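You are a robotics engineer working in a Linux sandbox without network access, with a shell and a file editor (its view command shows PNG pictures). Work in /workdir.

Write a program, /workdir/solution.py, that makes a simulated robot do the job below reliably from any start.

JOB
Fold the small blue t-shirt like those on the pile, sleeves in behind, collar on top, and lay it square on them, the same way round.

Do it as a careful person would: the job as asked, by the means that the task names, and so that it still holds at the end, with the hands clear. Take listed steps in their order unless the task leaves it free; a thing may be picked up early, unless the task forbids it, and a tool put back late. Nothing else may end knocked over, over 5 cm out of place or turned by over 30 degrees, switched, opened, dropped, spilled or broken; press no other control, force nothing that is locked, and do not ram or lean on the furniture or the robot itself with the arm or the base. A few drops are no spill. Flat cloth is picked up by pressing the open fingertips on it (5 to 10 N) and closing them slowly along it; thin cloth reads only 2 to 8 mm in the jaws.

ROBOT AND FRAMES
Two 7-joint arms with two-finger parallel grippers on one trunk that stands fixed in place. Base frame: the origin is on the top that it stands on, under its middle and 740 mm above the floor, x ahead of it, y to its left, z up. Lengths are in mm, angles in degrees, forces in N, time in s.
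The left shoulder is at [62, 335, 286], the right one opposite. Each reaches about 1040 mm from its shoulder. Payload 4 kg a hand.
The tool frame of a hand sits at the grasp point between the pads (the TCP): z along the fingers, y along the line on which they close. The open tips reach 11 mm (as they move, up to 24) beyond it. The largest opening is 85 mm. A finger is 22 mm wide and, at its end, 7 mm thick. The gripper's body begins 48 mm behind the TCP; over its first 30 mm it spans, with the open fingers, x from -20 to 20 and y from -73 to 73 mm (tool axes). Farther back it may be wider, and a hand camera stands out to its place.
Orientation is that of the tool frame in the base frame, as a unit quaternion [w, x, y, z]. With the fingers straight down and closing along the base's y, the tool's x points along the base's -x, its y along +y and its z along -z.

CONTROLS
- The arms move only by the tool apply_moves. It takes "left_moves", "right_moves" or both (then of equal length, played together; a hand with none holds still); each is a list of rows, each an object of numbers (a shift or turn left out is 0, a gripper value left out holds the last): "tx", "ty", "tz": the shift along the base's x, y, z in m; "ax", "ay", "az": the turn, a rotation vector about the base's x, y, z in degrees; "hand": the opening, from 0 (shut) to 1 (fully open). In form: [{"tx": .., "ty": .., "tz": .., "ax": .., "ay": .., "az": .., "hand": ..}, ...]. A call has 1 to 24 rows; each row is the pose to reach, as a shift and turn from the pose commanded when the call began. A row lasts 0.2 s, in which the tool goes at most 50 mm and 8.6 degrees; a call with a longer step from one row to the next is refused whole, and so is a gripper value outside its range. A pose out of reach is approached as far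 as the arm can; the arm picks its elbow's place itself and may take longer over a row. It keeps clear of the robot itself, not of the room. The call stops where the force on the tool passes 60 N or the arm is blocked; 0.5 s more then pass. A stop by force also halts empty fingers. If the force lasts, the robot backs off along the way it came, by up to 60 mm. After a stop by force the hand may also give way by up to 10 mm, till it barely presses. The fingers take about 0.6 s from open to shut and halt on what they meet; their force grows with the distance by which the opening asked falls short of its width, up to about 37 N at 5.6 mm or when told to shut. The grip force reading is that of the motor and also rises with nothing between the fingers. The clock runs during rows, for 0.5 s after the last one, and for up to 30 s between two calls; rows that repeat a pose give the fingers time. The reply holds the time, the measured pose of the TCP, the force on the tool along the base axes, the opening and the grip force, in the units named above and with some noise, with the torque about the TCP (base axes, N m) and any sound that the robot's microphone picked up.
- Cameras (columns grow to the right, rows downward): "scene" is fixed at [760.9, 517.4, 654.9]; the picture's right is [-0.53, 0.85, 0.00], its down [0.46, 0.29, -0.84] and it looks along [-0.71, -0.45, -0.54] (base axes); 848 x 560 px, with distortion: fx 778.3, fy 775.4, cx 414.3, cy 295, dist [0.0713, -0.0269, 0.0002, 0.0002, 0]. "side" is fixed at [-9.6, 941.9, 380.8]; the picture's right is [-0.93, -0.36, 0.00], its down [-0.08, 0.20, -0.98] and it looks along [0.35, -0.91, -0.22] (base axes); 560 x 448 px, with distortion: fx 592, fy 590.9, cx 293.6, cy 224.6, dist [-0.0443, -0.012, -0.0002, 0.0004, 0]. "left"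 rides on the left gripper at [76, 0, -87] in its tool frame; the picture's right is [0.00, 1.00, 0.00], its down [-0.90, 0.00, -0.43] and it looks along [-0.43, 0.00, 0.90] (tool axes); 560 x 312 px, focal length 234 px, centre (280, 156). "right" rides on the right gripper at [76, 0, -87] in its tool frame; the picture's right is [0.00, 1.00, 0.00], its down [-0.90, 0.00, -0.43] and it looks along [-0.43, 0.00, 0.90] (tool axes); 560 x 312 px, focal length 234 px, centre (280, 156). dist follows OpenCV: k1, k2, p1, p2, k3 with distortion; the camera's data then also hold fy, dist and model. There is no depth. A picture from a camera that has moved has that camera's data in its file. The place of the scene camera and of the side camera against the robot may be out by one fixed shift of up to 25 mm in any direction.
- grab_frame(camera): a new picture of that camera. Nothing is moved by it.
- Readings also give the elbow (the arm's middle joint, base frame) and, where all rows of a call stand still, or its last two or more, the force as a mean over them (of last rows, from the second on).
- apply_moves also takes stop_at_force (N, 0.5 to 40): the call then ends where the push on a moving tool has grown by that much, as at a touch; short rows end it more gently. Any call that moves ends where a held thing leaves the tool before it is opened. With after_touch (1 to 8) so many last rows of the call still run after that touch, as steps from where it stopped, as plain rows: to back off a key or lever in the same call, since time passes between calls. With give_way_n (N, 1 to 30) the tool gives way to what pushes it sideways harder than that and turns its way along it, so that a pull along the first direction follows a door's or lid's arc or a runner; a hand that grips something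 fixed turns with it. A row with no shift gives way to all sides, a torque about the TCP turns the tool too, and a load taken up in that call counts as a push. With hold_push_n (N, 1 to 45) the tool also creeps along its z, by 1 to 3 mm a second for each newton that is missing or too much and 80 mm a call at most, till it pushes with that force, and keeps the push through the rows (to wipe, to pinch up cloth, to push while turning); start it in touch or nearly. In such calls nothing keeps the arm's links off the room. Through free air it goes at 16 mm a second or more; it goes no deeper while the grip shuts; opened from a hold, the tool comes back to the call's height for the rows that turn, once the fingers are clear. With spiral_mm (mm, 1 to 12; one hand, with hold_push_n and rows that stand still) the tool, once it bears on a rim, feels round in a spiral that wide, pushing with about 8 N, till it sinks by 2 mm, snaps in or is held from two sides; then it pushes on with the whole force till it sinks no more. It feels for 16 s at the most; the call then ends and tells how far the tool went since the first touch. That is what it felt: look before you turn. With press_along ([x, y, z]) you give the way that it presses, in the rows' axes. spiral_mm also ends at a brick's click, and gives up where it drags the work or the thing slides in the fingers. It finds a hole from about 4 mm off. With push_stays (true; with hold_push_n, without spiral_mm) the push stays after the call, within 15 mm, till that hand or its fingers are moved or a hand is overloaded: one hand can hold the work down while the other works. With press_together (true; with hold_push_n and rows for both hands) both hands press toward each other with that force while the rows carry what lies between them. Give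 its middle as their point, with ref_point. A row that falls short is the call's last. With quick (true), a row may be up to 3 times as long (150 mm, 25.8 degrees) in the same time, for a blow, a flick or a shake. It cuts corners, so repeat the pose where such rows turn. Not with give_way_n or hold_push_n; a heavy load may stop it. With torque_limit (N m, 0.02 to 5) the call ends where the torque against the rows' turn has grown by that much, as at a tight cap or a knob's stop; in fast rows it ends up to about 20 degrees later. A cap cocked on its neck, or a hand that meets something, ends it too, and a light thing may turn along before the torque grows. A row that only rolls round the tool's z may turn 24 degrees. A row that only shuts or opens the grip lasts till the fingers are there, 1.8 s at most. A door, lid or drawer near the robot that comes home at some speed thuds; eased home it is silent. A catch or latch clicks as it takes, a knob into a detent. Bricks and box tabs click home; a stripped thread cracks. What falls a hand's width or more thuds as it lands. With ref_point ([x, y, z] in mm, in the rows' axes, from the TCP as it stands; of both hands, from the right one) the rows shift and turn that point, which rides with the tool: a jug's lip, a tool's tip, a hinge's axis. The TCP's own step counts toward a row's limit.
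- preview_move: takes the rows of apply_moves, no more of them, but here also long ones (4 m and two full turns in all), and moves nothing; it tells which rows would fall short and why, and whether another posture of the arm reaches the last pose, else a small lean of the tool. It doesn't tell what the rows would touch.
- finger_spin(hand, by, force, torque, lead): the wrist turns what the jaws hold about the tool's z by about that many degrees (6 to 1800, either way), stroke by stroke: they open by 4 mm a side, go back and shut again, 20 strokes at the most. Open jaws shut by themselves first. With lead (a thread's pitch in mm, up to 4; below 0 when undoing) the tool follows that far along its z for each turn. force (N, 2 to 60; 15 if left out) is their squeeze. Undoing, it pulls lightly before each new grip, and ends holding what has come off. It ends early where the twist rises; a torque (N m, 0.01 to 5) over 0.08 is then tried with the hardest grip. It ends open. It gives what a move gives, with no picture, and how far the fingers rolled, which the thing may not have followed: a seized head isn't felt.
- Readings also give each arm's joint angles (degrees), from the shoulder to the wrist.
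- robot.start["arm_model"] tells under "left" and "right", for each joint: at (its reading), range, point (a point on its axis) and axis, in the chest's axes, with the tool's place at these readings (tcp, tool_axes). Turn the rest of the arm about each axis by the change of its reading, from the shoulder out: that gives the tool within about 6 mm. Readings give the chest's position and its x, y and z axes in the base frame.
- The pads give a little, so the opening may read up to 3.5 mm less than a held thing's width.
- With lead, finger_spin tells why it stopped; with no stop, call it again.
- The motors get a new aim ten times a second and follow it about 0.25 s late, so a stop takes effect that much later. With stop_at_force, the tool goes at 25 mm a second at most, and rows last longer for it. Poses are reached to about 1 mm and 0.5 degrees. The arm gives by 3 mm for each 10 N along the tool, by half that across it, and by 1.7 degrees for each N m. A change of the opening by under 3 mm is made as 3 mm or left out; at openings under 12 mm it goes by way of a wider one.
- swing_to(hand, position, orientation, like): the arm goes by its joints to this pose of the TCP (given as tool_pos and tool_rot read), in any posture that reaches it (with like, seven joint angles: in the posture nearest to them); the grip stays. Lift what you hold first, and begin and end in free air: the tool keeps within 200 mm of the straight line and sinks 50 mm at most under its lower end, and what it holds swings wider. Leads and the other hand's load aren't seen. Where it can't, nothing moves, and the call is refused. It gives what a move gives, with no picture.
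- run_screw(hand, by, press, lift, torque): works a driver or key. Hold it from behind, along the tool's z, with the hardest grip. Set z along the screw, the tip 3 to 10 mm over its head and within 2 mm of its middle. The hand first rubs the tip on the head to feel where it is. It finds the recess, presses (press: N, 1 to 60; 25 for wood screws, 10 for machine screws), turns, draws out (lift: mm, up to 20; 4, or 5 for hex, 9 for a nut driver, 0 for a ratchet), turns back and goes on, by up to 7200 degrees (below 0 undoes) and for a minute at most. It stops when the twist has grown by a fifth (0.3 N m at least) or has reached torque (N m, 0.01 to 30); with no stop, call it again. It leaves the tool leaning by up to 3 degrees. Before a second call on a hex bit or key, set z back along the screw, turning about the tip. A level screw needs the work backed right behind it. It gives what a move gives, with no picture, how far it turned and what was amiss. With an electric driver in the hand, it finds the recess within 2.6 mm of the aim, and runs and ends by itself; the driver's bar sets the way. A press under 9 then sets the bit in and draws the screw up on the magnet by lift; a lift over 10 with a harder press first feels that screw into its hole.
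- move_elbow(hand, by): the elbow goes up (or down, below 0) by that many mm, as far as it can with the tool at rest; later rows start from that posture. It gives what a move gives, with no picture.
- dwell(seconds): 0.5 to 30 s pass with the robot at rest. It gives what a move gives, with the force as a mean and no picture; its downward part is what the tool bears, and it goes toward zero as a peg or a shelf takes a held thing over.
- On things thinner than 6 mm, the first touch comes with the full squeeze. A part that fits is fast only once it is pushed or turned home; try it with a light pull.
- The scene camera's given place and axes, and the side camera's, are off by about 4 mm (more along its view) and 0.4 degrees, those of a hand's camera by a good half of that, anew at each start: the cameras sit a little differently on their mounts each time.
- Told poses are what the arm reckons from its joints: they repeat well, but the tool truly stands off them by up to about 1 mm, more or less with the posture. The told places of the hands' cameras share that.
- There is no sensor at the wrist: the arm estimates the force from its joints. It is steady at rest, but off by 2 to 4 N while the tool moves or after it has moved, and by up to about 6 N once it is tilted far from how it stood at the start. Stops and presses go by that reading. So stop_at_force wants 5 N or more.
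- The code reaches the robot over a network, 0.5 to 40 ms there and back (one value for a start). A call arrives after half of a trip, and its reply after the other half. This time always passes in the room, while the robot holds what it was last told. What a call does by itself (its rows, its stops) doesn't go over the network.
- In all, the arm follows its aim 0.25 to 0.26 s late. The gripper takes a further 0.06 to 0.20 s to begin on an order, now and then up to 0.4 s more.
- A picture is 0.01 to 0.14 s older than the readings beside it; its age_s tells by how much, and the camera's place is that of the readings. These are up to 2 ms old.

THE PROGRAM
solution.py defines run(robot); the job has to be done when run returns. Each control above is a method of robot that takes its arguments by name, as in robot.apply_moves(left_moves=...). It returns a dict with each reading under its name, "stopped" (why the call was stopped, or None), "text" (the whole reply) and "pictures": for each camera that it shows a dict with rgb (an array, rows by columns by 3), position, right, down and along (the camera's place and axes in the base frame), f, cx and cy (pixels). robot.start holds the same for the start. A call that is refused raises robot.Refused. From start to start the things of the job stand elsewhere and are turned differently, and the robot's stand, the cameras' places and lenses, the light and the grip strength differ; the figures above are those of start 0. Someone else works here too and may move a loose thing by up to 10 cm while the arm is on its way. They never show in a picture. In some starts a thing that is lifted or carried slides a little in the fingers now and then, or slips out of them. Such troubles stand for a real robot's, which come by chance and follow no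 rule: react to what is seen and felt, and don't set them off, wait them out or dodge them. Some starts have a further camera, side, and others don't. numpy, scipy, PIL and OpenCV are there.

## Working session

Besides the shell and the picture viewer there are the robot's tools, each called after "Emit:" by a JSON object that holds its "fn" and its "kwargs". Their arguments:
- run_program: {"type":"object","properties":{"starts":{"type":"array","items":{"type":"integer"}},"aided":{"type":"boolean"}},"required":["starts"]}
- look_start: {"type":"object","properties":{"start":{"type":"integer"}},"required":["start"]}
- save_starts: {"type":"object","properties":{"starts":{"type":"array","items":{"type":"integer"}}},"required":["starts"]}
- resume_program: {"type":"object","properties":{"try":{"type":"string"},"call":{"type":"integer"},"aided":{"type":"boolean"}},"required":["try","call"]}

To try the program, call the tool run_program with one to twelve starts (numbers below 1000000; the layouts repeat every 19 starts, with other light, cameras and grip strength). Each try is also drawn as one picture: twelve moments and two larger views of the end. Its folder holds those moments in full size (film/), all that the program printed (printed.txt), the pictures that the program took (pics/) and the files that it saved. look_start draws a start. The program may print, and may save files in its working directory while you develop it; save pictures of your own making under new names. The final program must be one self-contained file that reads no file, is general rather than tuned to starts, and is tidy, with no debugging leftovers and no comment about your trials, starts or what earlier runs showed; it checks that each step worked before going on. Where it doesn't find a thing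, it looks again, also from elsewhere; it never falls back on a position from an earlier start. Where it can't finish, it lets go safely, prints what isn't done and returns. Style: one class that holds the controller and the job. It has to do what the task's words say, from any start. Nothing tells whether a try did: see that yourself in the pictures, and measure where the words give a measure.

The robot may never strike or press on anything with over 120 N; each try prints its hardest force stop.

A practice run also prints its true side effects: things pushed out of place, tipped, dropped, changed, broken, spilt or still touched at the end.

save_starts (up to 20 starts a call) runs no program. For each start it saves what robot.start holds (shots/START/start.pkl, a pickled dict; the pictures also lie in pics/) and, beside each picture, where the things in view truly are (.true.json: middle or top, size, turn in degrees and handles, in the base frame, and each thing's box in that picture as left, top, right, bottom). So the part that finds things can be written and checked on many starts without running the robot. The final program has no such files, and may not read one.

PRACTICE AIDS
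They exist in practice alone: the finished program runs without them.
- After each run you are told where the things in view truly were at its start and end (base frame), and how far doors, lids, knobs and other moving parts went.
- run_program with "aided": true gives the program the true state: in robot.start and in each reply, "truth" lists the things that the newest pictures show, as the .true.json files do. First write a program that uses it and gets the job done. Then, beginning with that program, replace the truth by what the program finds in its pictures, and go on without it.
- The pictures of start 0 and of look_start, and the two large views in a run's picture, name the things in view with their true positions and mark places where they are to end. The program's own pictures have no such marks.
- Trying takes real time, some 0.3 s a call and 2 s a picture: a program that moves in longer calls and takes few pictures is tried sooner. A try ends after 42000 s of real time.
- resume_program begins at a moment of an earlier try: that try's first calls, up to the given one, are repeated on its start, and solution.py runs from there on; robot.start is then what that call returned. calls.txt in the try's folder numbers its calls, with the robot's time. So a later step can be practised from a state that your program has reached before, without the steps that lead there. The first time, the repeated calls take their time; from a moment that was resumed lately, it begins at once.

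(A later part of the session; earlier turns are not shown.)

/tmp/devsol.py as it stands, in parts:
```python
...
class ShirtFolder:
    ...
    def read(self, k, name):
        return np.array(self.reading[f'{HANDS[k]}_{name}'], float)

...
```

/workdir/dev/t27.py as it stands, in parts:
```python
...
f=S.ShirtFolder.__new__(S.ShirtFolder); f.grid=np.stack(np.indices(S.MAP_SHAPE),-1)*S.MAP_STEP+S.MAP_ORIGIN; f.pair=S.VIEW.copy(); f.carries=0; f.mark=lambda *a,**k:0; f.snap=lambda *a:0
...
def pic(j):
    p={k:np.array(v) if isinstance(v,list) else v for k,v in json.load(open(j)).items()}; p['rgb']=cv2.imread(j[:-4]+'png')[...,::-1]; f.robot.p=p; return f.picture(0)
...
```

View /workdir/pics/m.png

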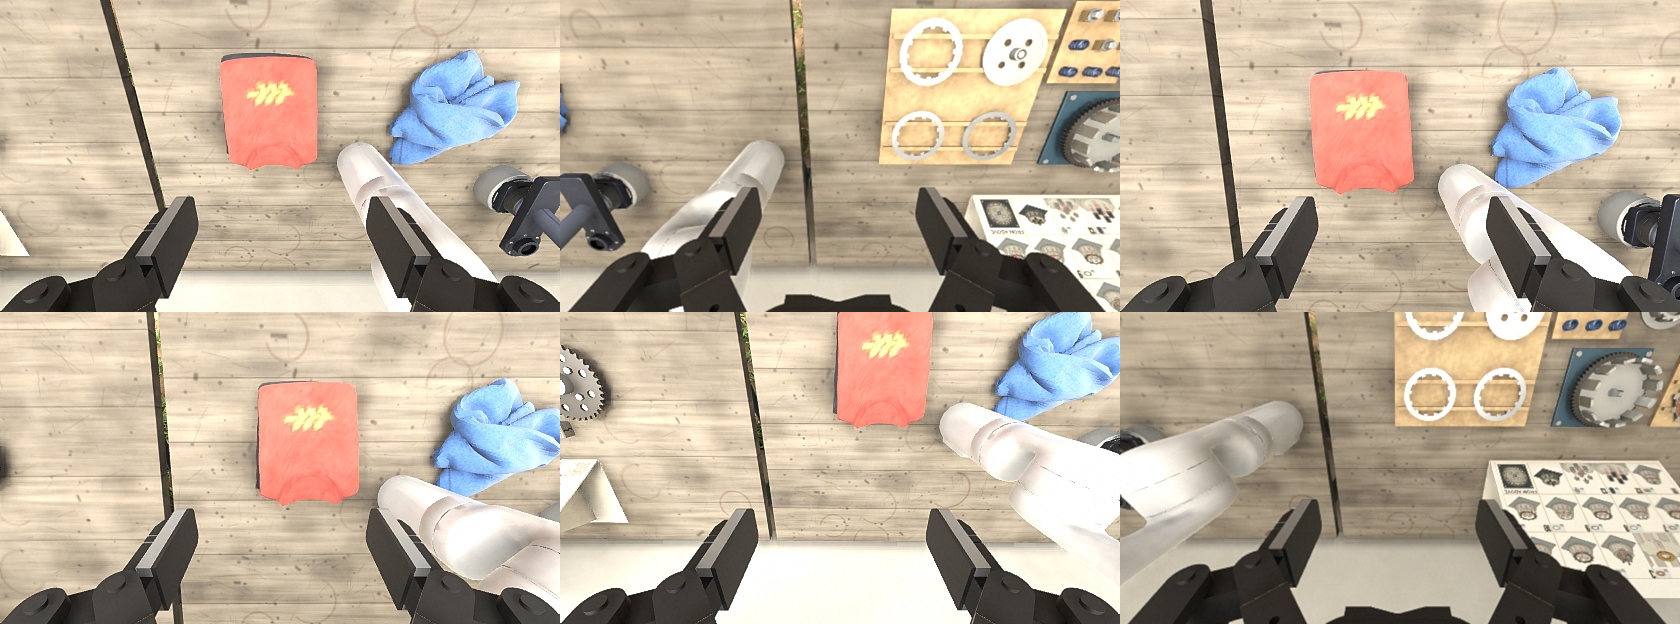

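View /workdir/pics/m2.png

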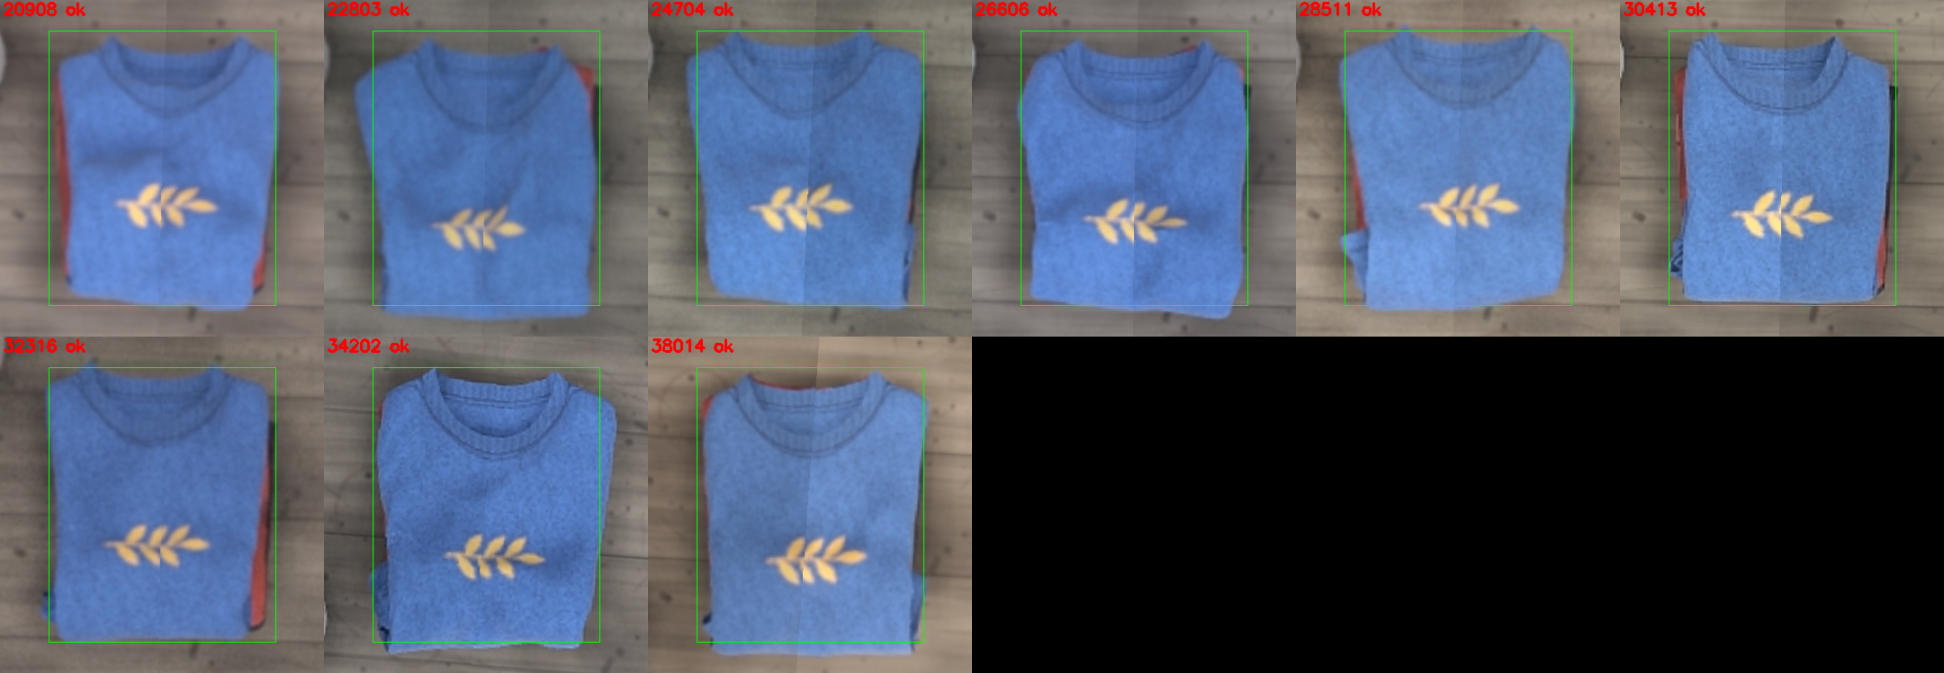

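```bash
cd /workdir; cmp solution.py dev/solution_042.py && echo same; wc -l solution.py dev/src/*; ls runs | tail -15; cat dev/src/3_see.py
```

```text
same
  1146 solution.py
    93 dev/src/1_head.py
   255 dev/src/2_arms.py
   168 dev/src/3_see.py
   159 dev/src/4_carry.py
   205 dev/src/5_spread.py
    71 dev/src/6_fold.py
   200 dev/src/7_pile.py
    45 dev/src/9_job.py
  2342 total
040_start6020
040_start7010
040_start8018
040_start9020
041_start3010
042_start20908
042_start22803
042_start24704
042_start26606
042_start28511
042_start30413
042_start32316
042_start34202
042_start36101
042_start38014
    # ------------------------------------------------------------------ seeing

    def picture(self, k):
        """A picture of a hand's camera, with its blueness, its redness and the part not hidden by the fingers.

        The camera's colour cast is taken from the table, in the wide views with the hand open.
        """
        reply = self.robot.grab_frame(camera=HANDS[k]); self.truth = reply.get('truth'); picture = dict(reply['pictures'][HANDS[k]])  # dev
        #> picture = dict(self.robot.grab_frame(camera=HANDS[k])['pictures'][HANDS[k]])
        colours = cv2.GaussianBlur(picture['rgb'].astype(np.float32), (0, 0), .8) + 1
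        rows, columns = np.indices(colours.shape[:2])
        picture.update(free=np.float32(rows < 165), hue=colours / colours.mean(2, keepdims=True),
                       shade=np.log(picture['rgb'].astype(np.float32).sum(2) + 10))
        if self.pair[k, 6] > 80:
            aside = abs(columns - picture['cx'])
            between, beside = (aside < 77) & (rows < 298), (aside > 130) & (rows < 165 + .4 * aside)
            picture['free'] = np.float32((rows < 190) | between | beside)
            table = (self.sample(picture, 'free', self.grid, 0) > .99) & (self.grid[..., 0] < FAR_X)
            self.casts[k] = np.median(self.sample(picture, 'hue', self.grid, 0)[table], 0)
        red, green, blue = cv2.split(colours / self.casts[k])
        picture.update(blue=(blue - red) / (blue + red + 30), red=(red - green) / (red + green + 30))
        return picture

    @staticmethod
    def sample(picture, layer, places, height):
        """A layer of a picture at places (rows by columns by x, y) of a level plane."""
        rays = np.concatenate([places, np.full_like(places[..., :1], height)], -1) - picture['position']
        scale = picture['f'] / np.maximum(rays @ picture['along'], 1)
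        columns = picture['cx'] - .5 + rays @ picture['right'] * scale
        rows = picture['cy'] - .5 + rays @ picture['down'] * scale
        return cv2.remap(picture[layer], columns.astype(np.float32), rows.astype(np.float32), cv2.INTER_LINEAR)

    def mosaic(self, pictures, layer, places, height):
        """A layer at places, each from the nearest camera that sees it. Not a number where none does."""
        values, nearest = np.full(places.shape[:2], np.nan), np.full(places.shape[:2], np.inf)
        for picture in pictures:
            distance = norm(places - picture['position'][:2]) / picture['position'][2]
            use = (self.sample(picture, 'free', places, height) > .99) & (distance < nearest)
            values[use], nearest[use] = self.sample(picture, layer, places, height)[use], distance[use]
        return values

    def patch(self, values, sure, edge):
        """The largest patch on the table whose values pass sure, out to where they fall below edge."""
        core = ndimage.binary_opening(values > sure, iterations=2)
        labels, count = ndimage.label(ndimage.binary_dilation(core, iterations=4) & (values > edge))
        sizes = ndimage.sum(self.grid[..., 0] < FAR_X + 20, labels, np.arange(1, count + 1))
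        if count == 0 or sizes.max() * MAP_STEP ** 2 < 5000:
            return np.zeros(MAP_SHAPE, bool)
        return labels == np.argmax(sizes) + 1

    def map_cloth(self, pictures, height):
        """Maps the shirt, how deep each place lies inside it, and its motif. Tells whether all of it is seen."""
        blue = self.mosaic(pictures, 'blue', self.grid, height)
        self.pictures = pictures
        self.cloth = ndimage.binary_fill_holes(self.patch(blue, .24, .18))
        inside, outside = (ndimage.distance_transform_edt(mask) for mask in (self.cloth, ~self.cloth))
        self.depth = MAP_STEP * ndimage.gaussian_filter(np.where(self.cloth, inside - .5, .5 - outside), .7)
        self.motif = (self.depth > 6) & (blue < .075)
        return self.cloth.any() and np.isnan(blue[ndimage.binary_dilation(self.cloth, iterations=2)]).sum() < 25

    def look(self, height=5.):
        """Maps the shirt from above, with more views as long as part of it is hidden."""
        pictures = []
        for shift in ([0, 0, 0, 0, 0], [-40, 20, 90, -15, -22], [80, 230, 100, 0, -12], [40, 330, 130, 20, -22]):
            x, y, z, turn, lean = shift
            self.travel(VIEW + [[x, side * y, z, side * turn, lean, 0, 0] for side in SIDES])
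            pictures += [self.picture(k) for k in (0, 1)]
            if self.map_cloth(pictures, height):
                break
        self.snap(height)  # dev
        if not self.cloth.any():
            raise RuntimeError('the blue shirt is not to be seen')

    def snap(self, height=5.):  # dev
        self.shots += 1; log('LOOK', self.shots, 'area', int(self.cloth.sum() * 4), 'motif', int(self.motif.sum() * 4), 'clock', self.reading['clock'])  # dev
        log('   truth', [str(t)[:330] for t in self.truth or [] if 'blue' in str(t)])  # dev
        G = np.stack(np.indices((400, 1000)), -1) * 1.5 + [-130, -750]  # dev
        ps = [dict(p, **{str(c): p['rgb'][..., c].astype(np.float32) for c in range(3)}) for p in self.pictures]  # dev
        self.image = np.nan_to_num(np.stack([self.mosaic(ps, str(c), G, height) for c in (2, 1, 0)], -1)).astype(np.uint8); self.mark([])  # dev
    def mark(self, points, colour=(0, 0, 255), text='', line=False):  # dev
        P = ((np.reshape(points, (-1, 2)) - [-130, -750]) / 1.5)[:, ::-1].round().astype(np.int32)  # dev
        if line: cv2.polylines(self.image, [P], True, colour, 1)  # dev
        for p in P[:0 if line else None]: cv2.circle(self.image, tuple(map(int, p)), 4, colour, -1)  # dev
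        if text: cv2.putText(self.image, text, (400, 50), 0, 1, colour, 2)  # dev
        cv2.imwrite(f'look{self.shots:02d}.jpg', self.image)  # dev
    @staticmethod
    def at(layer, places):
        """A map's values at places."""
        index = np.round((np.asarray(places) - MAP_ORIGIN) / MAP_STEP).astype(int)
        return layer[tuple(np.moveaxis(np.clip(index, 0, np.subtract(MAP_SHAPE, 1)), -1, 0))]

    def motif_in(self, frame):
        return within(self.grid[self.motif].mean(0), frame)

    @staticmethod
    def outline(mask):
        """Points 2 mm apart round a patch, counter-clockwise."""
        contours = cv2.findContours(mask.astype(np.uint8), cv2.RETR_EXTERNAL, cv2.CHAIN_APPROX_NONE)[0]
        points = max(contours, key=len)[:, 0, ::-1] * MAP_STEP + MAP_ORIGIN
        points = ndimage.gaussian_filter1d(points, 1.2, axis=0, mode='wrap')
        run = np.r_[0, np.cumsum(norm(np.diff(points, axis=0)))]
        return np.stack([np.interp(np.arange(0, run[-1], 2), run, axis) for axis in points.T], 1)

    @staticmethod
    def sharpness(line):
        """How sharply an outline turns at each point: 1 at a square corner, below 0 in a notch."""
        return wrap(heading(np.roll(line, -12, 0) - line) - heading(line - np.roll(line, 12, 0))) / 90

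    def off_pile(self, places):
        """How far places lie outside the pile's outline."""
        return (abs(within(places, self.pile)) - [self.width / 2, self.length / 2]).max(-1)

    def workable(self, places):
        """Tells for each place whether the bare table bears a pinch there."""
        return (places[..., 0] >= NEAR_X) & (places[..., 0] <= FAR_X) & (self.off_pile(places) > 40)

    def inset(self, point, depth):
        """The nearest workable place that lies so deep inside the shirt."""
        places = self.grid[self.depth >= depth]
        places = places[self.workable(places)]
        if not len(places):
            raise RuntimeError('the shirt lies out of reach')
        return places[np.argmin(norm(places - point))]

    def span(self, start, end, depth):
        """The first and the last place on a line that lie so deep inside the shirt."""
        line = np.linspace(start, end, int(norm(end - start)))
        inside = line[self.at(self.depth, line) >= depth]
        if not len(inside):
            raise RuntimeError('the shirt is not where it was seen')
        return inside[[0, -1]]

    def still_there(self, k, height):
        """Tells whether the shirt lies under a hovering hand as the map has it."""
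        places = self.pair[k, :2] + np.stack(np.indices((61, 61)), -1) * 2. - 60
        blue = self.mosaic([self.picture(k)], 'blue', places, height)
        depth = self.at(self.depth, places)
        wrong = (blue > .25) & (depth < -12) | (blue < .12) & (depth > 12) & ~self.at(self.motif, places)
        log('   hover wrong', int(wrong.sum()))  # dev
        return wrong.sum() < 250

    @staticmethod
    def edge(shape, use=None):
        """Points round a polygon, as far as use(across, along) picks them."""
        sides = zip(shape, np.roll(shape, -1, 0))
        points = np.concatenate([np.linspace(a, b, int(norm(b - a) / 8) + 2)[1:-1] for a, b in sides])
        return points if use is None else points[use(*points.T)]

    def misfit(self, points, frame):
        """How deep points given in a frame lie inside the shirt."""
        index = (placed(points, frame) - MAP_ORIGIN) / MAP_STEP
        return ndimage.map_coordinates(self.depth, index.T, order=1, mode='nearest')

    def fit(self, points, frame, scales=(20, 3)):
        """The frame nearby that lays the points on the shirt's outline."""
        def misfit(change):
            return self.misfit(points, frame + change / [1, 1, 3])

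        for scale in scales:
            frame = frame + least_squares(misfit, np.zeros(3), loss='cauchy', f_scale=scale).x / [1, 1, 3]
        return frame

    def locate(self, shape, angle, use=None):
        """The frame of a shirt of that shape, which points roughly along a heading and may lie anywhere."""
        frame = np.r_[self.grid[self.cloth].mean(0), angle]
        frame[:2] = placed(-(shape.min(0) + shape.max(0)) / 2, frame)
        return self.fit(self.edge(shape, use), frame)
```

```bash
cd /workdir; cat dev/src/7_pile.py; cat dev/t27.py; cat dev/t43.py; cat runs/042_start36101/printed.txt
```

```text
    # ------------------------------------------------------------------ the pile

    def view_pile(self, middle):
        """Two pictures from above the pile, taken by the nearer hand."""
        k, pictures = int(middle[1] < 0), []
        for aside in (-60, 60):
            goal = PARK.copy()
            goal[k] = np.r_[middle + [5, SIDES[k] * aside], 330, VIEW[k, 3:]]
            self.travel(goal)
            pictures.append(self.picture(k))
        return pictures

    def map_pile(self, pictures, height):
        """Maps the pile's top shirt and the motif on it."""
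        red = self.mosaic(pictures, 'red', self.grid, height)
        top = ndimage.binary_fill_holes(self.patch(red, .18, .12))
        return top, ndimage.binary_erosion(top, iterations=5) & (red < .15)

    def level(self, pictures, place):
        """The height at which two pictures agree best on what lies round a place."""
        def agreement(height):
            shades = [self.sample(picture, 'shade', places, height) for picture in pictures]
            first, second = ((shade - ndimage.gaussian_filter(shade, 5)).ravel() for shade in shades)
            return first @ second / (norm(first) * norm(second) + 1e-9)

        places = place + np.stack(np.indices((80, 70)), -1) * 2. - [80, 70]
        return max(range(150), key=agreement)

    def pile_sightings(self):
        """Rough places of the pile: where it last was, then where views of both ends of the table show it."""
        if self.pile is not None:
            yield self.pile[:2]
        for x, y, z in ((220, 500, 360), (120, 600, 420), (330, 400, 460)):
            self.travel(np.array([[x, side * y, z, 0, 0, 0, 85.] for side in SIDES]))
            top = self.map_pile([self.picture(k) for k in (0, 1)], 40)[0]
            if top.any():
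                yield self.grid[top].mean(0)

    def find_pile(self):
        """Measures the pile: the frame of its middle, which points to its collar, its size and its height."""
        for place in self.pile_sightings():
            pictures = self.view_pile(place)
            height = self.level(pictures, place)
            top, motif = self.map_pile(pictures, height - 4)
            if motif.sum() < 40:
                continue
            edge = self.outline(top)
            middle, _, angle = cv2.minAreaRect(edge.astype(np.float32))
            angle += 90 * np.round(wrap(heading(middle - self.grid[motif].mean(0)) - angle) / 90)
            width, length = np.ptp(within(edge, np.r_[middle, angle]), axis=0) + [7, 10]
            log('PILE', np.array(middle), angle, height, width, length)  # dev
            if 150 < width < 240 and 190 < length < 280 and 5 < height < 145:
                self.pile, self.pile_height = np.r_[middle, angle], height + PRINT_DEPTH
                self.width, self.length = width, length
                return
        raise RuntimeError('the pile is not to be seen')

    def push_pile(self, place):
        """Pushes the pile lengthwise to a place, with the open fingers."""
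        k, way = int(self.pile[1] < 0), within(place, self.pile)[1]
        behind, path = self.pile[2] + 180 * (way > 0), []
        out = heading(self.pile[:2] + self.length / 2 * unit(behind) - SHOULDERS[k, :2])
        for gap, z in ((38, 160), (38, 5), (10 - abs(way), 5), (38 - abs(way), 8), (38 - abs(way), 160)):
            spot = self.pile[:2] + (self.length / 2 + gap) * unit(behind)
            path.append(self.poised(k, spot, out + wrap(behind - out), 85, z, max(gap / 6 - 12, -26))[1])
        self.travel(self.changed(path[0], [k], up=140))
        if not (self.go(path[:1]) and self.go(path[1:3], 20) and self.go(path[3:], 45)):
            self.let_go()
        self.pile = np.r_[placed([0, way], self.pile), self.pile[2]]

    def fetch_pile(self):
        """Measures the pile anew, and pushes it forward where it stands too far back for both hands."""
        for _ in range(3):
            self.find_pile()
            ends = placed(np.outer(SIDES, [0, self.length / 2]), self.pile)
            lack = max([COLLAR_X, FOLD_X] - ends[:, 0]) + self.pile_margin
            if lack < 0:
                return
            if self.pile_home is None:
                self.pile_home = self.pile[:2]
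            self.push_pile(self.pile[:2] + [lack + 20, 0])
        raise RuntimeError('the pile is out of reach')

    def put_pile_back(self):
        """Returns a pile that was pushed well forward to its own place."""
        if self.pile_home is None or norm(self.pile[:2] - self.pile_home) < 30:
            return
        self.push_pile(self.pile_home)
        pictures = self.view_pile(self.pile_home)
        self.map_cloth(pictures, self.pile_height)
        top = (self.cloth | self.map_pile(pictures, self.pile_height)[0]) & (self.off_pile(self.grid) < 100)
        log('BACK', self.grid[top].mean(0), self.pile_home)  # dev
        if not top.any() or norm(self.grid[top].mean(0) - self.pile_home) > 40:
            raise RuntimeError('the pile is not back in its place')

    def pile_route(self, places, frame, short):
        """The route that lifts the shirt by two places and lays it on the pile, collar first, short mm toward the front."""
        def over(along):
            return placed([0, self.length / 2 - 13 - along + short * np.sign(unit(self.pile[2])[0])], self.pile)

        middle, angle, distance = places.mean(0), heading(places[0] - places[1]), norm(places[0] - places[1]) + 6
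        end, hang, top = angle + wrap(self.pile[2] - frame[2]), self.length - 45, self.pile_height
        high = top + hang + 40
        lift = ((0, 0), (20, 14), (60, 110), (100, 200), (100, high))
        descent = ((2, hang + 40), (2, hang + 35), (2, hang + 15), (15, hang - 22),
                   (hang / 2 - 14, hang / 2 - 8), (hang - 68, 38), (hang - 10, 26))
        keys = [[*middle + along * unit(frame[2]), z, angle] for along, z in lift]
        keys += [[290, np.clip(self.pile[1], -120, 120), high, angle], [290, np.clip(self.pile[1], -250, 250), high, end],
                 [max(over(0)[0], 270), over(0)[1], high, end]]
        keys += [[*over(along), top + z, end] for along, z in descent]
        return self.swept(*[key + [distance] for key in keys])

    def lay_on_pile(self, frame):
        """Lifts the shirt at its last fold, so that the hem's part falls in behind, and lays it on the pile.

        Where the hands find no way there, the pile is fetched further forward the next time.
        """
        self.fetch_pile()
        self.travel(VIEW)
        line = LENGTH - self.length + 8
        places = self.span(*placed([[side * (23 - self.width / 2), line] for side in SIDES], frame), 13)
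        routes = [(3 * short, self.pile_route(places, frame, short)) for short in (0, 5, 10, 16)]
        grips = [(place, frame[2], (-8, 8)) for place in places]
        done = self.carry(grips, routes, stroke=22, opening=56, height=-min(self.misses, 2), stride=45)
        if done is None:
            self.pile_margin = min(self.pile_margin + 25, 50)
        return done

    def look_on_pile(self):
        """Maps the shirt from above the pile. Tells whether it lies there face up and covers the pile."""
        self.map_cloth(self.view_pile(self.pile[:2]), self.pile_height + 12)
        self.snap(self.pile_height + 12)  # dev
        uncovered = self.map_pile(self.pictures, self.pile_height)[0].any()
        return self.face_up() and not uncovered and self.off_pile(self.grid[self.cloth]).max() < 40

    def protrusion(self):
        """How far anything sticks out of the shirt on the pile, as a bulge of a side or as a tip below the collar."""
        outline = within(self.outline(self.cloth), self.pile)
        slices = [outline[abs(outline[:, 1] - along) < 6, 0] for along in range(-100, 90, 10)]
        sides = np.array([[across.max(initial=0), -across.min(initial=0)] for across in slices])
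        beyond_core = ndimage.distance_transform_edt(self.depth < 20) * MAP_STEP - 18
        tips = beyond_core[self.cloth & (within(self.grid, self.pile)[..., 1] < 60)]
        return max((sides.max(0) - np.median(sides, 0)).max(), tips.max(initial=0))

    def collar_offset(self):
        """How far the collar lies beside the middle of the shirt on the pile, by the outline of the neck."""
        neck = self.edge(BODY, lambda across, along: (along > 400) & (abs(across) < 80)) - [0, LENGTH - self.length / 2]
        shifts = itertools.product(range(-40, 41, 2), range(-30, 31, 2))
        collar = min(shifts, key=lambda shift: norm(self.misfit(neck + shift, self.pile)))[0]
        across = within(self.grid[self.cloth], self.pile)[:, 0]
        return abs(collar - (across.min() + across.max()) / 2)

    def neat(self):
        """Tells whether the shirt on the pile has the pile's size and edges, and is square, centred and flat.

        The margin on the 25 mm allowed at the edges is cut down once many carries have been spent.
        """
        outline = within(self.outline(self.cloth), self.pile)
        beyond = np.array([outline.max(0), -outline.min(0)]) - [self.width / 2, self.length / 2]
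        shape = self.trimmed(-self.width / 2, self.width / 2, LENGTH - self.length) - [0, LENGTH - self.length / 2]
        frame = self.fit(self.edge(shape), self.pile, [15])
        misfit = self.misfit(self.edge(shape), frame)
        thickness = self.level(self.pictures, self.grid[self.motif].mean(0)) + PRINT_DEPTH - self.pile_height
        self.mark(placed(shape, frame), (0, 255, 255), line=True); self.mark(placed(shape, self.pile), (0, 255, 0), line=True); log('ONPILE', within(frame[:2], self.pile), wrap(frame[2] - self.pile[2]), 'size', beyond.sum(0), 'beyond', beyond.ravel(), 'misfit', np.r_[misfit.min(), misfit.max()], 'bulge', self.protrusion(), 'motif', self.motif_in(frame), 'thick', thickness, 'collar', self.collar_offset())  # dev
        slack = 5 * (self.carries > MOST_CARRIES / 3)
        fitting = abs(beyond.sum(0)).max() < 20 and -18 - slack < beyond.min() and beyond.max() < 14 + slack
        square = -24 < misfit.min() and misfit.max() < 13 and abs(wrap(frame[2] - self.pile[2])) < 7
        centred = self.collar_offset() < 19 and abs(self.motif_in(frame)[0]) < 16
        return fitting and square and centred and self.protrusion() < 15 and thickness < 54

    def pat(self):
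        """Presses the shirt gently down on the pile, place by place."""
        k, path = int(self.pile[1] < 0), []
        for spot in itertools.product((35, -25, -85), (-35, 35)):
            cost, pair = self.poised(k, placed(spot[::-1], self.pile), 0, 45, self.pile_height + 13)
            if cost < UNUSABLE:
                path += [self.changed(pair, [k], up=up) for up in (55, 0, 0, 55)]
        if path:
            self.travel(self.changed(path[0], [k], up=80))
            if not self.go(path + [self.changed(path[-1], [k], up=80)], 40):
                self.let_go()

    def square_up(self):
        """Pats the shirt flat on the pile. Tells whether it lies neat then."""
        if not self.look_on_pile():
            if self.face_up(): self.neat()  # dev
            return False
        self.neat()  # dev
        self.pat()
        return self.look_on_pile() and self.neat()

    def take_off_pile(self):
        """Pinches the shirt where it lies on the pile, and draws it out along the table."""
        self.look_on_pile()
        depth = np.where(self.off_pile(self.grid) < -30, self.depth, 0) * self.chance.uniform(.5, 1, MAP_SHAPE)
        if depth.max() < 12:
            return None
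        grip = self.grid.reshape(-1, 2)[np.argmax(depth)], self.pile[2], (-45, 45)
        return self.draw_out(grip, height=self.pile_height + 7 - 4 * min(self.misses, 3), opening=60)

"""final builds: replays the pile views of a run: every packet laid, rectified, with neat()'s numbers. t27.py run [last]"""
import subprocess,sys,importlib.util,glob,json,cv2,numpy as np
src=''.join(open(f).read() for f in sorted(glob.glob('/workdir/dev/src/[0-9]_*.py')))
open('/tmp/devsol.py','w').write('\n'.join(l for l in src.split('\n') if '#> ' not in l)); sys.path.insert(0,'/tmp'); import devsol as S
out=[]; S.log=lambda *a:out.append(' '.join(str(np.round(x).astype(int).tolist() if not isinstance(x,str) else x) for x in a))
f=S.ShirtFolder.__new__(S.ShirtFolder); f.grid=np.stack(np.indices(S.MAP_SHAPE),-1)*S.MAP_STEP+S.MAP_ORIGIN; f.pair=S.VIEW.copy(); f.carries=0; f.mark=lambda *a,**k:0; f.snap=lambda *a:0
class R:
    def grab_frame(s,camera): return {'pictures':{camera:s.p}}
f.robot=R(); f.casts=np.ones((2,3),np.float32)
def pic(j):
    p={k:np.array(v) if isinstance(v,list) else v for k,v in json.load(open(j)).items()}; p['rgb']=cv2.imread(j[:-4]+'png')[...,::-1]; f.robot.p=p; return f.picture(0)
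def rect(ps,frame,h,name):
    g=S.placed(np.stack(np.meshgrid(np.arange(-135,135,.75),np.arange(140,-140,-.75)),-1),frame)
    ps=[dict(p,**{str(c):p['rgb'][...,c].astype(np.float32) for c in range(3)}) for p in ps]
    im=np.ascontiguousarray(np.nan_to_num(np.stack([f.mosaic(ps,str(c),g,h) for c in (2,1,0)],-1)).astype(np.uint8)); cv2.putText(im,name,(3,16),0,.6,(0,0,255),2)
    cv2.rectangle(im,(int((135-94.5)/.75),int((140-114.5)/.75)),(int((135+94.5)/.75),int((140+114.5)/.75)),(0,255,0),1); return im
if __name__=='__main__':
  ims=[]
  for d in sorted(glob.glob(f'/workdir/runs/{sys.argv[1]}_*'),key=lambda d:int(d.split('start')[-1])):
    n=d.split('start')[-1]; P=sorted([p for p in glob.glob(d+'/pics/*t.json') if '/000_' not in p],key=lambda p:int(p.split('/')[-1].split('_')[0]))
    pos=np.array([json.load(open(p))['position'] for p in P]); f.pile=None; found=[]; seen=0; used=-1
    for i in range(1,len(P)):
        if i-1>used and abs(pos[i,2]-458)<8 and abs(pos[i-1,2]-458)<8 and abs(abs(pos[i,1]-pos[i-1,1])-120)<6 and abs(pos[i,1])>400:
            used=i; ps=[pic(P[i-1]),pic(P[i])]; f.view_pile=lambda m:ps; mid=np.array([pos[i,0]-48,(pos[i,1]+pos[i-1,1])/2])
            f.map_cloth(ps,55)
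            if f.pile is None or not f.cloth.any() or (f.off_pile(f.grid[f.cloth])<0).mean()<.5:
                f.pile_sightings=lambda:[mid]
                try: f.find_pile(); seen=0
                except RuntimeError: pass
                continue
            seen+=1
            if seen<=2:
                ok=f.look_on_pile(); neat=f.face_up() and f.neat(); r=(rect(ps,f.pile,f.pile_height+16,n+(' ok' if ok and neat else ' X')),f'{n} {ok and neat} pile {f.pile.round().astype(int).tolist()} h{f.pile_height} {out[-1][7:]}')
                if seen==2 and was: found[-1]=r
                elif seen==1: found.append(r); was=ok
    for im,t in found[-1 if len(sys.argv)>2 else 0:]: ims.append(im); print(t)
  c=6 if len(ims)<19 else 8
  ims+=[ims[0]*0]*(-len(ims)%c); cv2.imwrite('/workdir/pics/m.png',cv2.resize(np.vstack([np.hstack(ims[i:i+c]) for i in range(0,len(ims),c)]),None,fx=5.4/c,fy=5.4/c,interpolation=cv2.INTER_AREA))
import sys; sys.argv=sys.argv[:1]
exec(open('/workdir/dev/t27.py').read().split("if __name__")[0])
d='/workdir/runs/042_start36101'
P=sorted([p for p in glob.glob(d+'/pics/*t.json') if '/000_' not in p],key=lambda p:int(p.split('/')[-1].split('_')[0]))
print([(p.split('/')[-1][:-5],np.round(json.load(open(p))['position']).astype(int).tolist()) for p in P[:12]])
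ims=[cv2.imread(p[:-4]+'png') for p in P[:6]]
cv2.imwrite('/workdir/pics/m.png',np.vstack([np.hstack(ims[:3]),np.hstack(ims[3:])]))
Not done: the pile is not to be seen.
Not done: the pile is not to be seen.
Not done: the pile is not to be seen.
Not done: the pile is not to be seen.
```

```bash
cd /workdir/dev; cat src/1_head.py src/9_job.py; ls /workdir/shots | wc -l; ls /workdir/shots | tr '\n' ' '; ls /workdir/runs/042_start36101/pics | head -40; grep -n "blue\b\|'red'\|\.motif" src/*.py | grep -v '# dev' | cut -c1-170
```

```text
"""Folds the blue t-shirt and lays it on the pile of folded ones.

The shirt is lifted and laid out till it lies flat and face up. Its sides, with their sleeves, and its
hem are tucked in behind, and the last fold is made as it is carried to the pile. Every step is planned
from new pictures of the hand cameras and checked in the next ones; a poor fold is begun anew.

Lengths are in mm, angles in degrees. A hand's pose is a vector of seven numbers: the place of its
shut fingertips (x, y, z), the heading on which its camera stands out, the lean of its fingers
toward x and y, and its opening. A pair holds the poses of the left and the right hand.
"""
import contextlib
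import itertools
import builtins, time, traceback  # dev

import cv2
import numpy as np
from scipy import ndimage
from scipy.optimize import least_squares
from scipy.spatial.distance import cdist
from scipy.spatial.transform import Rotation

# The robot.
HANDS = ('left', 'right')
SIDES = (1, -1)
SHOULDERS = np.array([[60., 330, 286], [60, -330, 286]])
UPPER_ARM, FOREARM, WRIST_TO_TIP, TCP_TO_TIP = 421, 314, 334, 24
HAND_BALLS = np.array([  # x, y, z from the fingertips, radius, growth of y with the opening
    [0, 6, -20, 13, .5], [0, -6, -20, 13, -.5], [0, 25, -79, 24, .25], [0, -25, -79, 24, -.25],
    [0, 0, -134, 44, 0], [-38, 0, -129, 26, 0], [76, 0, -111, 24, 0], [48, 0, -170, 36, 0],
    [0, 0, -195, 42, 0], [0, 0, -260, 45, 0], [0, 0, -334, 55, 0]])
RADII = np.r_[HAND_BALLS[:, 3], 48, 48, 48, 60, 52, 52, 52, 52]
MAST = (([0, 0, 0], [0, 0, 40], 52), ([-75, 0, 80], [45, 0, 80], 40), ([0, 0, 100], [-190, 0, 800], 22))
VIEW = np.array([[225., 130, 310, 0, 16, 0, 85], [225, -130, 310, 0, 16, 0, 85]])
PARK = np.array([[300., 430, 330, 0, 5, 0, 85], [300, -430, 330, 0, 5, 0, 85]])
ELBOW_LIMIT, FRONT_LIMIT = -185, 510  # the least x of an elbow, and the greatest of any part of an arm
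MOST_CARRIES = 150
UNUSABLE = 60  # the cost from which a pose is not used

# The map of the table, and the part of it that the hands work on.
MAP_ORIGIN, MAP_SHAPE, MAP_STEP = np.array([-240., -800]), (380, 800), 2.
NEAR_X, FAR_X = -80, 388
BACK_X = 72  # where the near end of a lifted edge is laid: clear of the mast, and far from the table's edge
COLLAR_X, FOLD_X = 36, 72  # the least x of the pile's two ends at which both hands can work there

# The shirt: across from its middle, and along from its hem.
HALF_WIDTH, LENGTH, ARMPIT, MOTIF = 157, 437, 240, 279
BODY = np.array([[-157., 0], [157, 0], [157, 391], [52, 434], [0, 426], [-52, 434], [-157, 391]])
PRINT_DEPTH = 9  # how far the motif of a folded shirt lies under its highest place


def log(*a):  # dev
    with open('log.txt', 'a') as f: builtins.print(*[np.round(x).astype(int).tolist() if isinstance(x, np.ndarray) else round(float(x), 2) if isinstance(x, (float, np.floating)) else x for x in a], file=f)  # dev
def unit(angle):
    return np.stack([np.cos(np.radians(angle)), np.sin(np.radians(angle))], -1)


def heading(vector):
    return np.degrees(np.arctan2(vector[..., 1], vector[..., 0]))


def wrap(angle):
    return (angle + 180) % 360 - 180


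def norm(vector):
    return np.linalg.norm(vector, axis=-1)


def placed(points, frame):
    """Points given across and along a frame (x, y, heading), on the table."""
    return frame[:2] + np.asarray(points) @ unit(frame[2] - np.array([90, 0]))


def within(places, frame):
    """Places on the table, across and along a frame."""
    return (places - frame[:2]) @ unit(frame[2] - np.array([90, 0])).T


class ShirtFolder:
    def __init__(self, robot):
        self.robot = robot
        self.reading = robot.start
        self.pair = np.array([self.measured(k) for k in (0, 1)])
        self.grid = np.stack(np.indices(MAP_SHAPE), -1) * MAP_STEP + MAP_ORIGIN
        self.pictures = []
        self.casts = np.ones((2, 3), np.float32)
        self.cloth = self.depth = self.motif = None
        self.pile = self.pile_home = self.pile_height = self.width = self.length = None
        self.released = None
        self.carries = self.misses = self.pile_margin = 0
        self.chance = np.random.default_rng(0)
        self.t0 = time.time(); self.shots = 0; self.marks = []  # dev

    # ------------------------------------------------------------------ the job

    def fold_onto_pile(self):
        if self.pile is None:
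            for k in (0, 1):
                if abs(self.read(k, 'joint angles')[2]) > 60:
                    self.swing(k, self.pair[k] + [0, 0, 30, 0, 0, 0, 0])
            self.find_pile()
        while True:
            laid = self.fold(self.spread())
            log('RESULT laid', laid, self.carries)  # dev
            if laid and self.square_up():
                return
            if laid and self.carries > MOST_CARRIES - 18:
                print('Not done: the shirt lies on the pile, but not neatly.')
                return
            print('The fold did not come out neatly: beginning again.')

    def empty_hands(self):
        if self.holding() or self.pair[:, 2].min() < 100:
            self.let_go()

    def attempt(self, step):
        """Runs a step. Tells whether it got to its end, and prints why if it did not."""
        try:
            step()
        except (RuntimeError, self.robot.Refused) as trouble:
            print(f'Not done: {trouble}.')
            log(traceback.format_exc())  # dev
            return False
        except Exception: log(traceback.format_exc()); print(traceback.format_exc()[-300:]); return False  # dev
        return True

    def work(self):
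        for _ in range(4):
            ended = self.attempt(self.fold_onto_pile)
            self.attempt(self.empty_hands)
            if ended or self.carries >= MOST_CARRIES:
                break
        self.attempt(self.put_pile_back)
        self.attempt(lambda: self.travel(VIEW))


def run(robot):
    ShirtFolder(robot).work()
19
0 1 10 11 12 13 14 15 16 17 18 2 3 4 5 6 7 8 9 000_left.json
000_left.png
000_right.json
000_right.png
000_scene.json
000_scene.png
000_side.json
000_side.png
005_left.json
005_left.png
006_right.json
006_right.png
009_left.json
009_left.png
011_left.json
011_left.png
016_left.json
016_left.png
017_right.json
017_right.png
019_left.json
019_left.png
021_left.json
021_left.png
026_left.json
026_left.png
027_right.json
027_right.png
031_left.json
031_left.png
033_left.json
033_left.png
035_left.json
035_left.png
036_right.json
036_right.png
039_left.json
039_left.png
041_left.json
041_left.png
src/1_head.py:1:"""Folds the blue t-shirt and lays it on the pile of folded ones.
src/1_head.py:87:        self.cloth = self.depth = self.motif = None
src/3_see.py:20:        red, green, blue = cv2.split(colours / self.casts[k])
src/3_see.py:21:        picture.update(blue=(blue - red) / (blue + red + 30), red=(red - green) / (red + green + 30))
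src/3_see.py:53:        blue = self.mosaic(pictures, 'blue', self.grid, height)
src/3_see.py:55:        self.cloth = ndimage.binary_fill_holes(self.patch(blue, .24, .18))
src/3_see.py:58:        self.motif = (self.depth > 6) & (blue < .075)
src/3_see.py:59:        return self.cloth.any() and np.isnan(blue[ndimage.binary_dilation(self.cloth, iterations=2)]).sum() < 25
src/3_see.py:72:            raise RuntimeError('the blue shirt is not to be seen')
src/3_see.py:93:        return within(self.grid[self.motif].mean(0), frame)
src/3_see.py:136:        blue = self.mosaic([self.picture(k)], 'blue', places, height)
src/3_see.py:138:        wrong = (blue > .25) & (depth < -12) | (blue < .12) & (depth > 12) & ~self.at(self.motif, places)
src/5_spread.py:117:            if self.motif.sum() > 50:
src/5_spread.py:118:                score -= .3 * np.clip(norm(self.motif_in(frame) - [0, MOTIF]) / 40 - .7, -.3, 1)
src/5_spread.py:140:        return self.motif.sum() * MAP_STEP ** 2 > 500
src/5_spread.py:146:        frame = self.lying_as(BODY, 90 * np.sign(self.grid[self.motif].mean(0)[1] - self.grid[self.cloth].mean(0)[1]))
src/6_fold.py:19:        motif = self.motif_in(frame) - [0, MOTIF] if self.face_up() else np.full(2, np.inf)
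src/6_fold.py:37:        line = self.motif_in(frame)[0] + side * distance
src/6_fold.py:52:        shapes = [BODY, self.trimmed(*sorted((self.motif_in(frame)[0] + outer * (half - 10), -outer * HALF_WIDTH))),
src/7_pile.py:15:        red = self.mosaic(pictures, 'red', self.grid, height)
src/7_pile.py:163:        thickness = self.level(self.pictures, self.grid[self.motif].mean(0)) + PRINT_DEPTH - self.pile_height
src/7_pile.py:168:        centred = self.collar_offset() < 19 and abs(self.motif_in(frame)[0]) < 16
```

```bash
cd /workdir/dev; cat > t44.py <<'E'
import sys; sys.argv=sys.argv[:1]
exec(open('/workdir/dev/t27.py').read().split("if __name__")[0])
d='/workdir/runs/042_start36101'
P=sorted([p for p in glob.glob(d+'/pics/*t.json') if '/000_' not in p],key=lambda p:int(p.split('/')[-1].split('_')[0]))
for j in P[:14]:
    p=pic(j); rgb=p['rgb']; r=p['red']; b=p['blue']
    m=r>.08; mb=b>.1
    print(j.split('/')[-1],np.round(p['position']).astype(int),'cast',f.casts[0].round(2),'median',np.median(rgb.reshape(-1,3),0),'clipped',(rgb.max(2)>=254).mean().round(2),
      'red n',m.sum(),np.percentile(r[m],[25,50,90]).round(2) if m.any() else '', np.median(rgb[m],0) if m.any() else '','blue n',mb.sum(),np.percentile(b[mb],[25,50,90]).round(2) if mb.any() else '', np.median(rgb[mb],0) if mb.any() else '')
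E
python3 t44.py
```

```text
005_left.json [295 500 472] cast [1.1  1.01 0.88] median [213. 194. 171.] clipped 0.12 red n 9539 [0.17 0.18 0.22] [255. 154. 134.] blue n 13239 [0.14 0.28 0.37] [145. 191. 248.]
006_right.json [ 295 -500  470] cast [1.11 1.02 0.87] median [190. 174. 149.] clipped 0.13 red n 11 [0.09 0.1  0.11] [181. 122. 106.] blue n 11858 [0.11 0.12 0.24] [254. 254. 248.]
009_left.json [197 449 458] cast [1.1  1.01 0.89] median [216. 196. 174.] clipped 0.12 red n 10833 [0.15 0.18 0.23] [255. 158. 138.] blue n 14778 [0.13 0.26 0.36] [158. 205. 252.]
011_left.json [197 570 457] cast [1.1  1.01 0.89] median [220. 200. 177.] clipped 0.13 red n 10909 [0.14 0.17 0.23] [255. 161. 140.] blue n 11594 [0.2  0.27 0.36] [169. 217. 254.]
016_left.json [196 600 532] cast [1.1  1.01 0.89] median [227. 207. 183.] clipped 0.29 red n 9526 [0.14 0.17 0.21] [255. 162. 141.] blue n 18035 [0.1  0.13 0.35] [225. 253. 255.]
017_right.json [ 195 -600  531] cast [1.12 1.02 0.87] median [170. 156. 133.] clipped 0.05 red n 39 [0.09 0.1  0.13] [162. 111.  84.] blue n 6462 [0.11 0.12 0.23] [254. 254. 251.]
019_left.json [164 453 458] cast [1.1  1.01 0.89] median [218. 198. 175.] clipped 0.16 red n 11144 [0.14 0.16 0.23] [255. 163. 141.] blue n 19644 [0.1  0.19 0.35] [183. 230. 254.]
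021_left.json [164 574 458] cast [1.1  1.01 0.89] median [226. 206. 182.] clipped 0.18 red n 11087 [0.12 0.15 0.22] [255. 168. 146.] blue n 11430 [0.19 0.25 0.36] [176. 225. 254.]
026_left.json [406 400 572] cast [1.1  1.01 0.88] median [214. 196. 169.] clipped 0.12 red n 5321 [0.17 0.18 0.21] [254. 155. 135.] blue n 9064 [0.1  0.27 0.36] [152. 197. 251.]
027_right.json [ 406 -400  570] cast [1.11 1.02 0.87] median [180. 166. 139.] clipped 0.07 red n 251 [0.08 0.08 0.09] [223. 168. 122.] blue n 10278 [0.13 0.27 0.37] [122. 157. 206.]
031_left.json [197 446 459] cast [1.1  1.01 0.89] median [219. 199. 176.] clipped 0.13 red n 10714 [0.15 0.17 0.23] [255. 160. 139.] blue n 13776 [0.14 0.26 0.36] [155. 203. 252.]
033_left.json [197 566 458] cast [1.1  1.01 0.89] median [215. 196. 173.] clipped 0.1 red n 10937 [0.15 0.18 0.24] [255. 156. 136.] blue n 10957 [0.23 0.29 0.37] [160. 207. 253.]
035_left.json [296 500 471] cast [1.1  1.01 0.89] median [219. 199. 175.] clipped 0.14 red n 9500 [0.16 0.17 0.21] [255. 159. 138.] blue n 13302 [0.13 0.26 0.36] [149. 196. 249.]
036_right.json [ 296 -499  470] cast [1.11 1.02 0.87] median [194. 177. 151.] clipped 0.13 red n 7 [0.09 0.09 0.1 ] [176. 124. 106.] blue n 12720 [0.11 0.12 0.24] [254. 254. 250.]
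```

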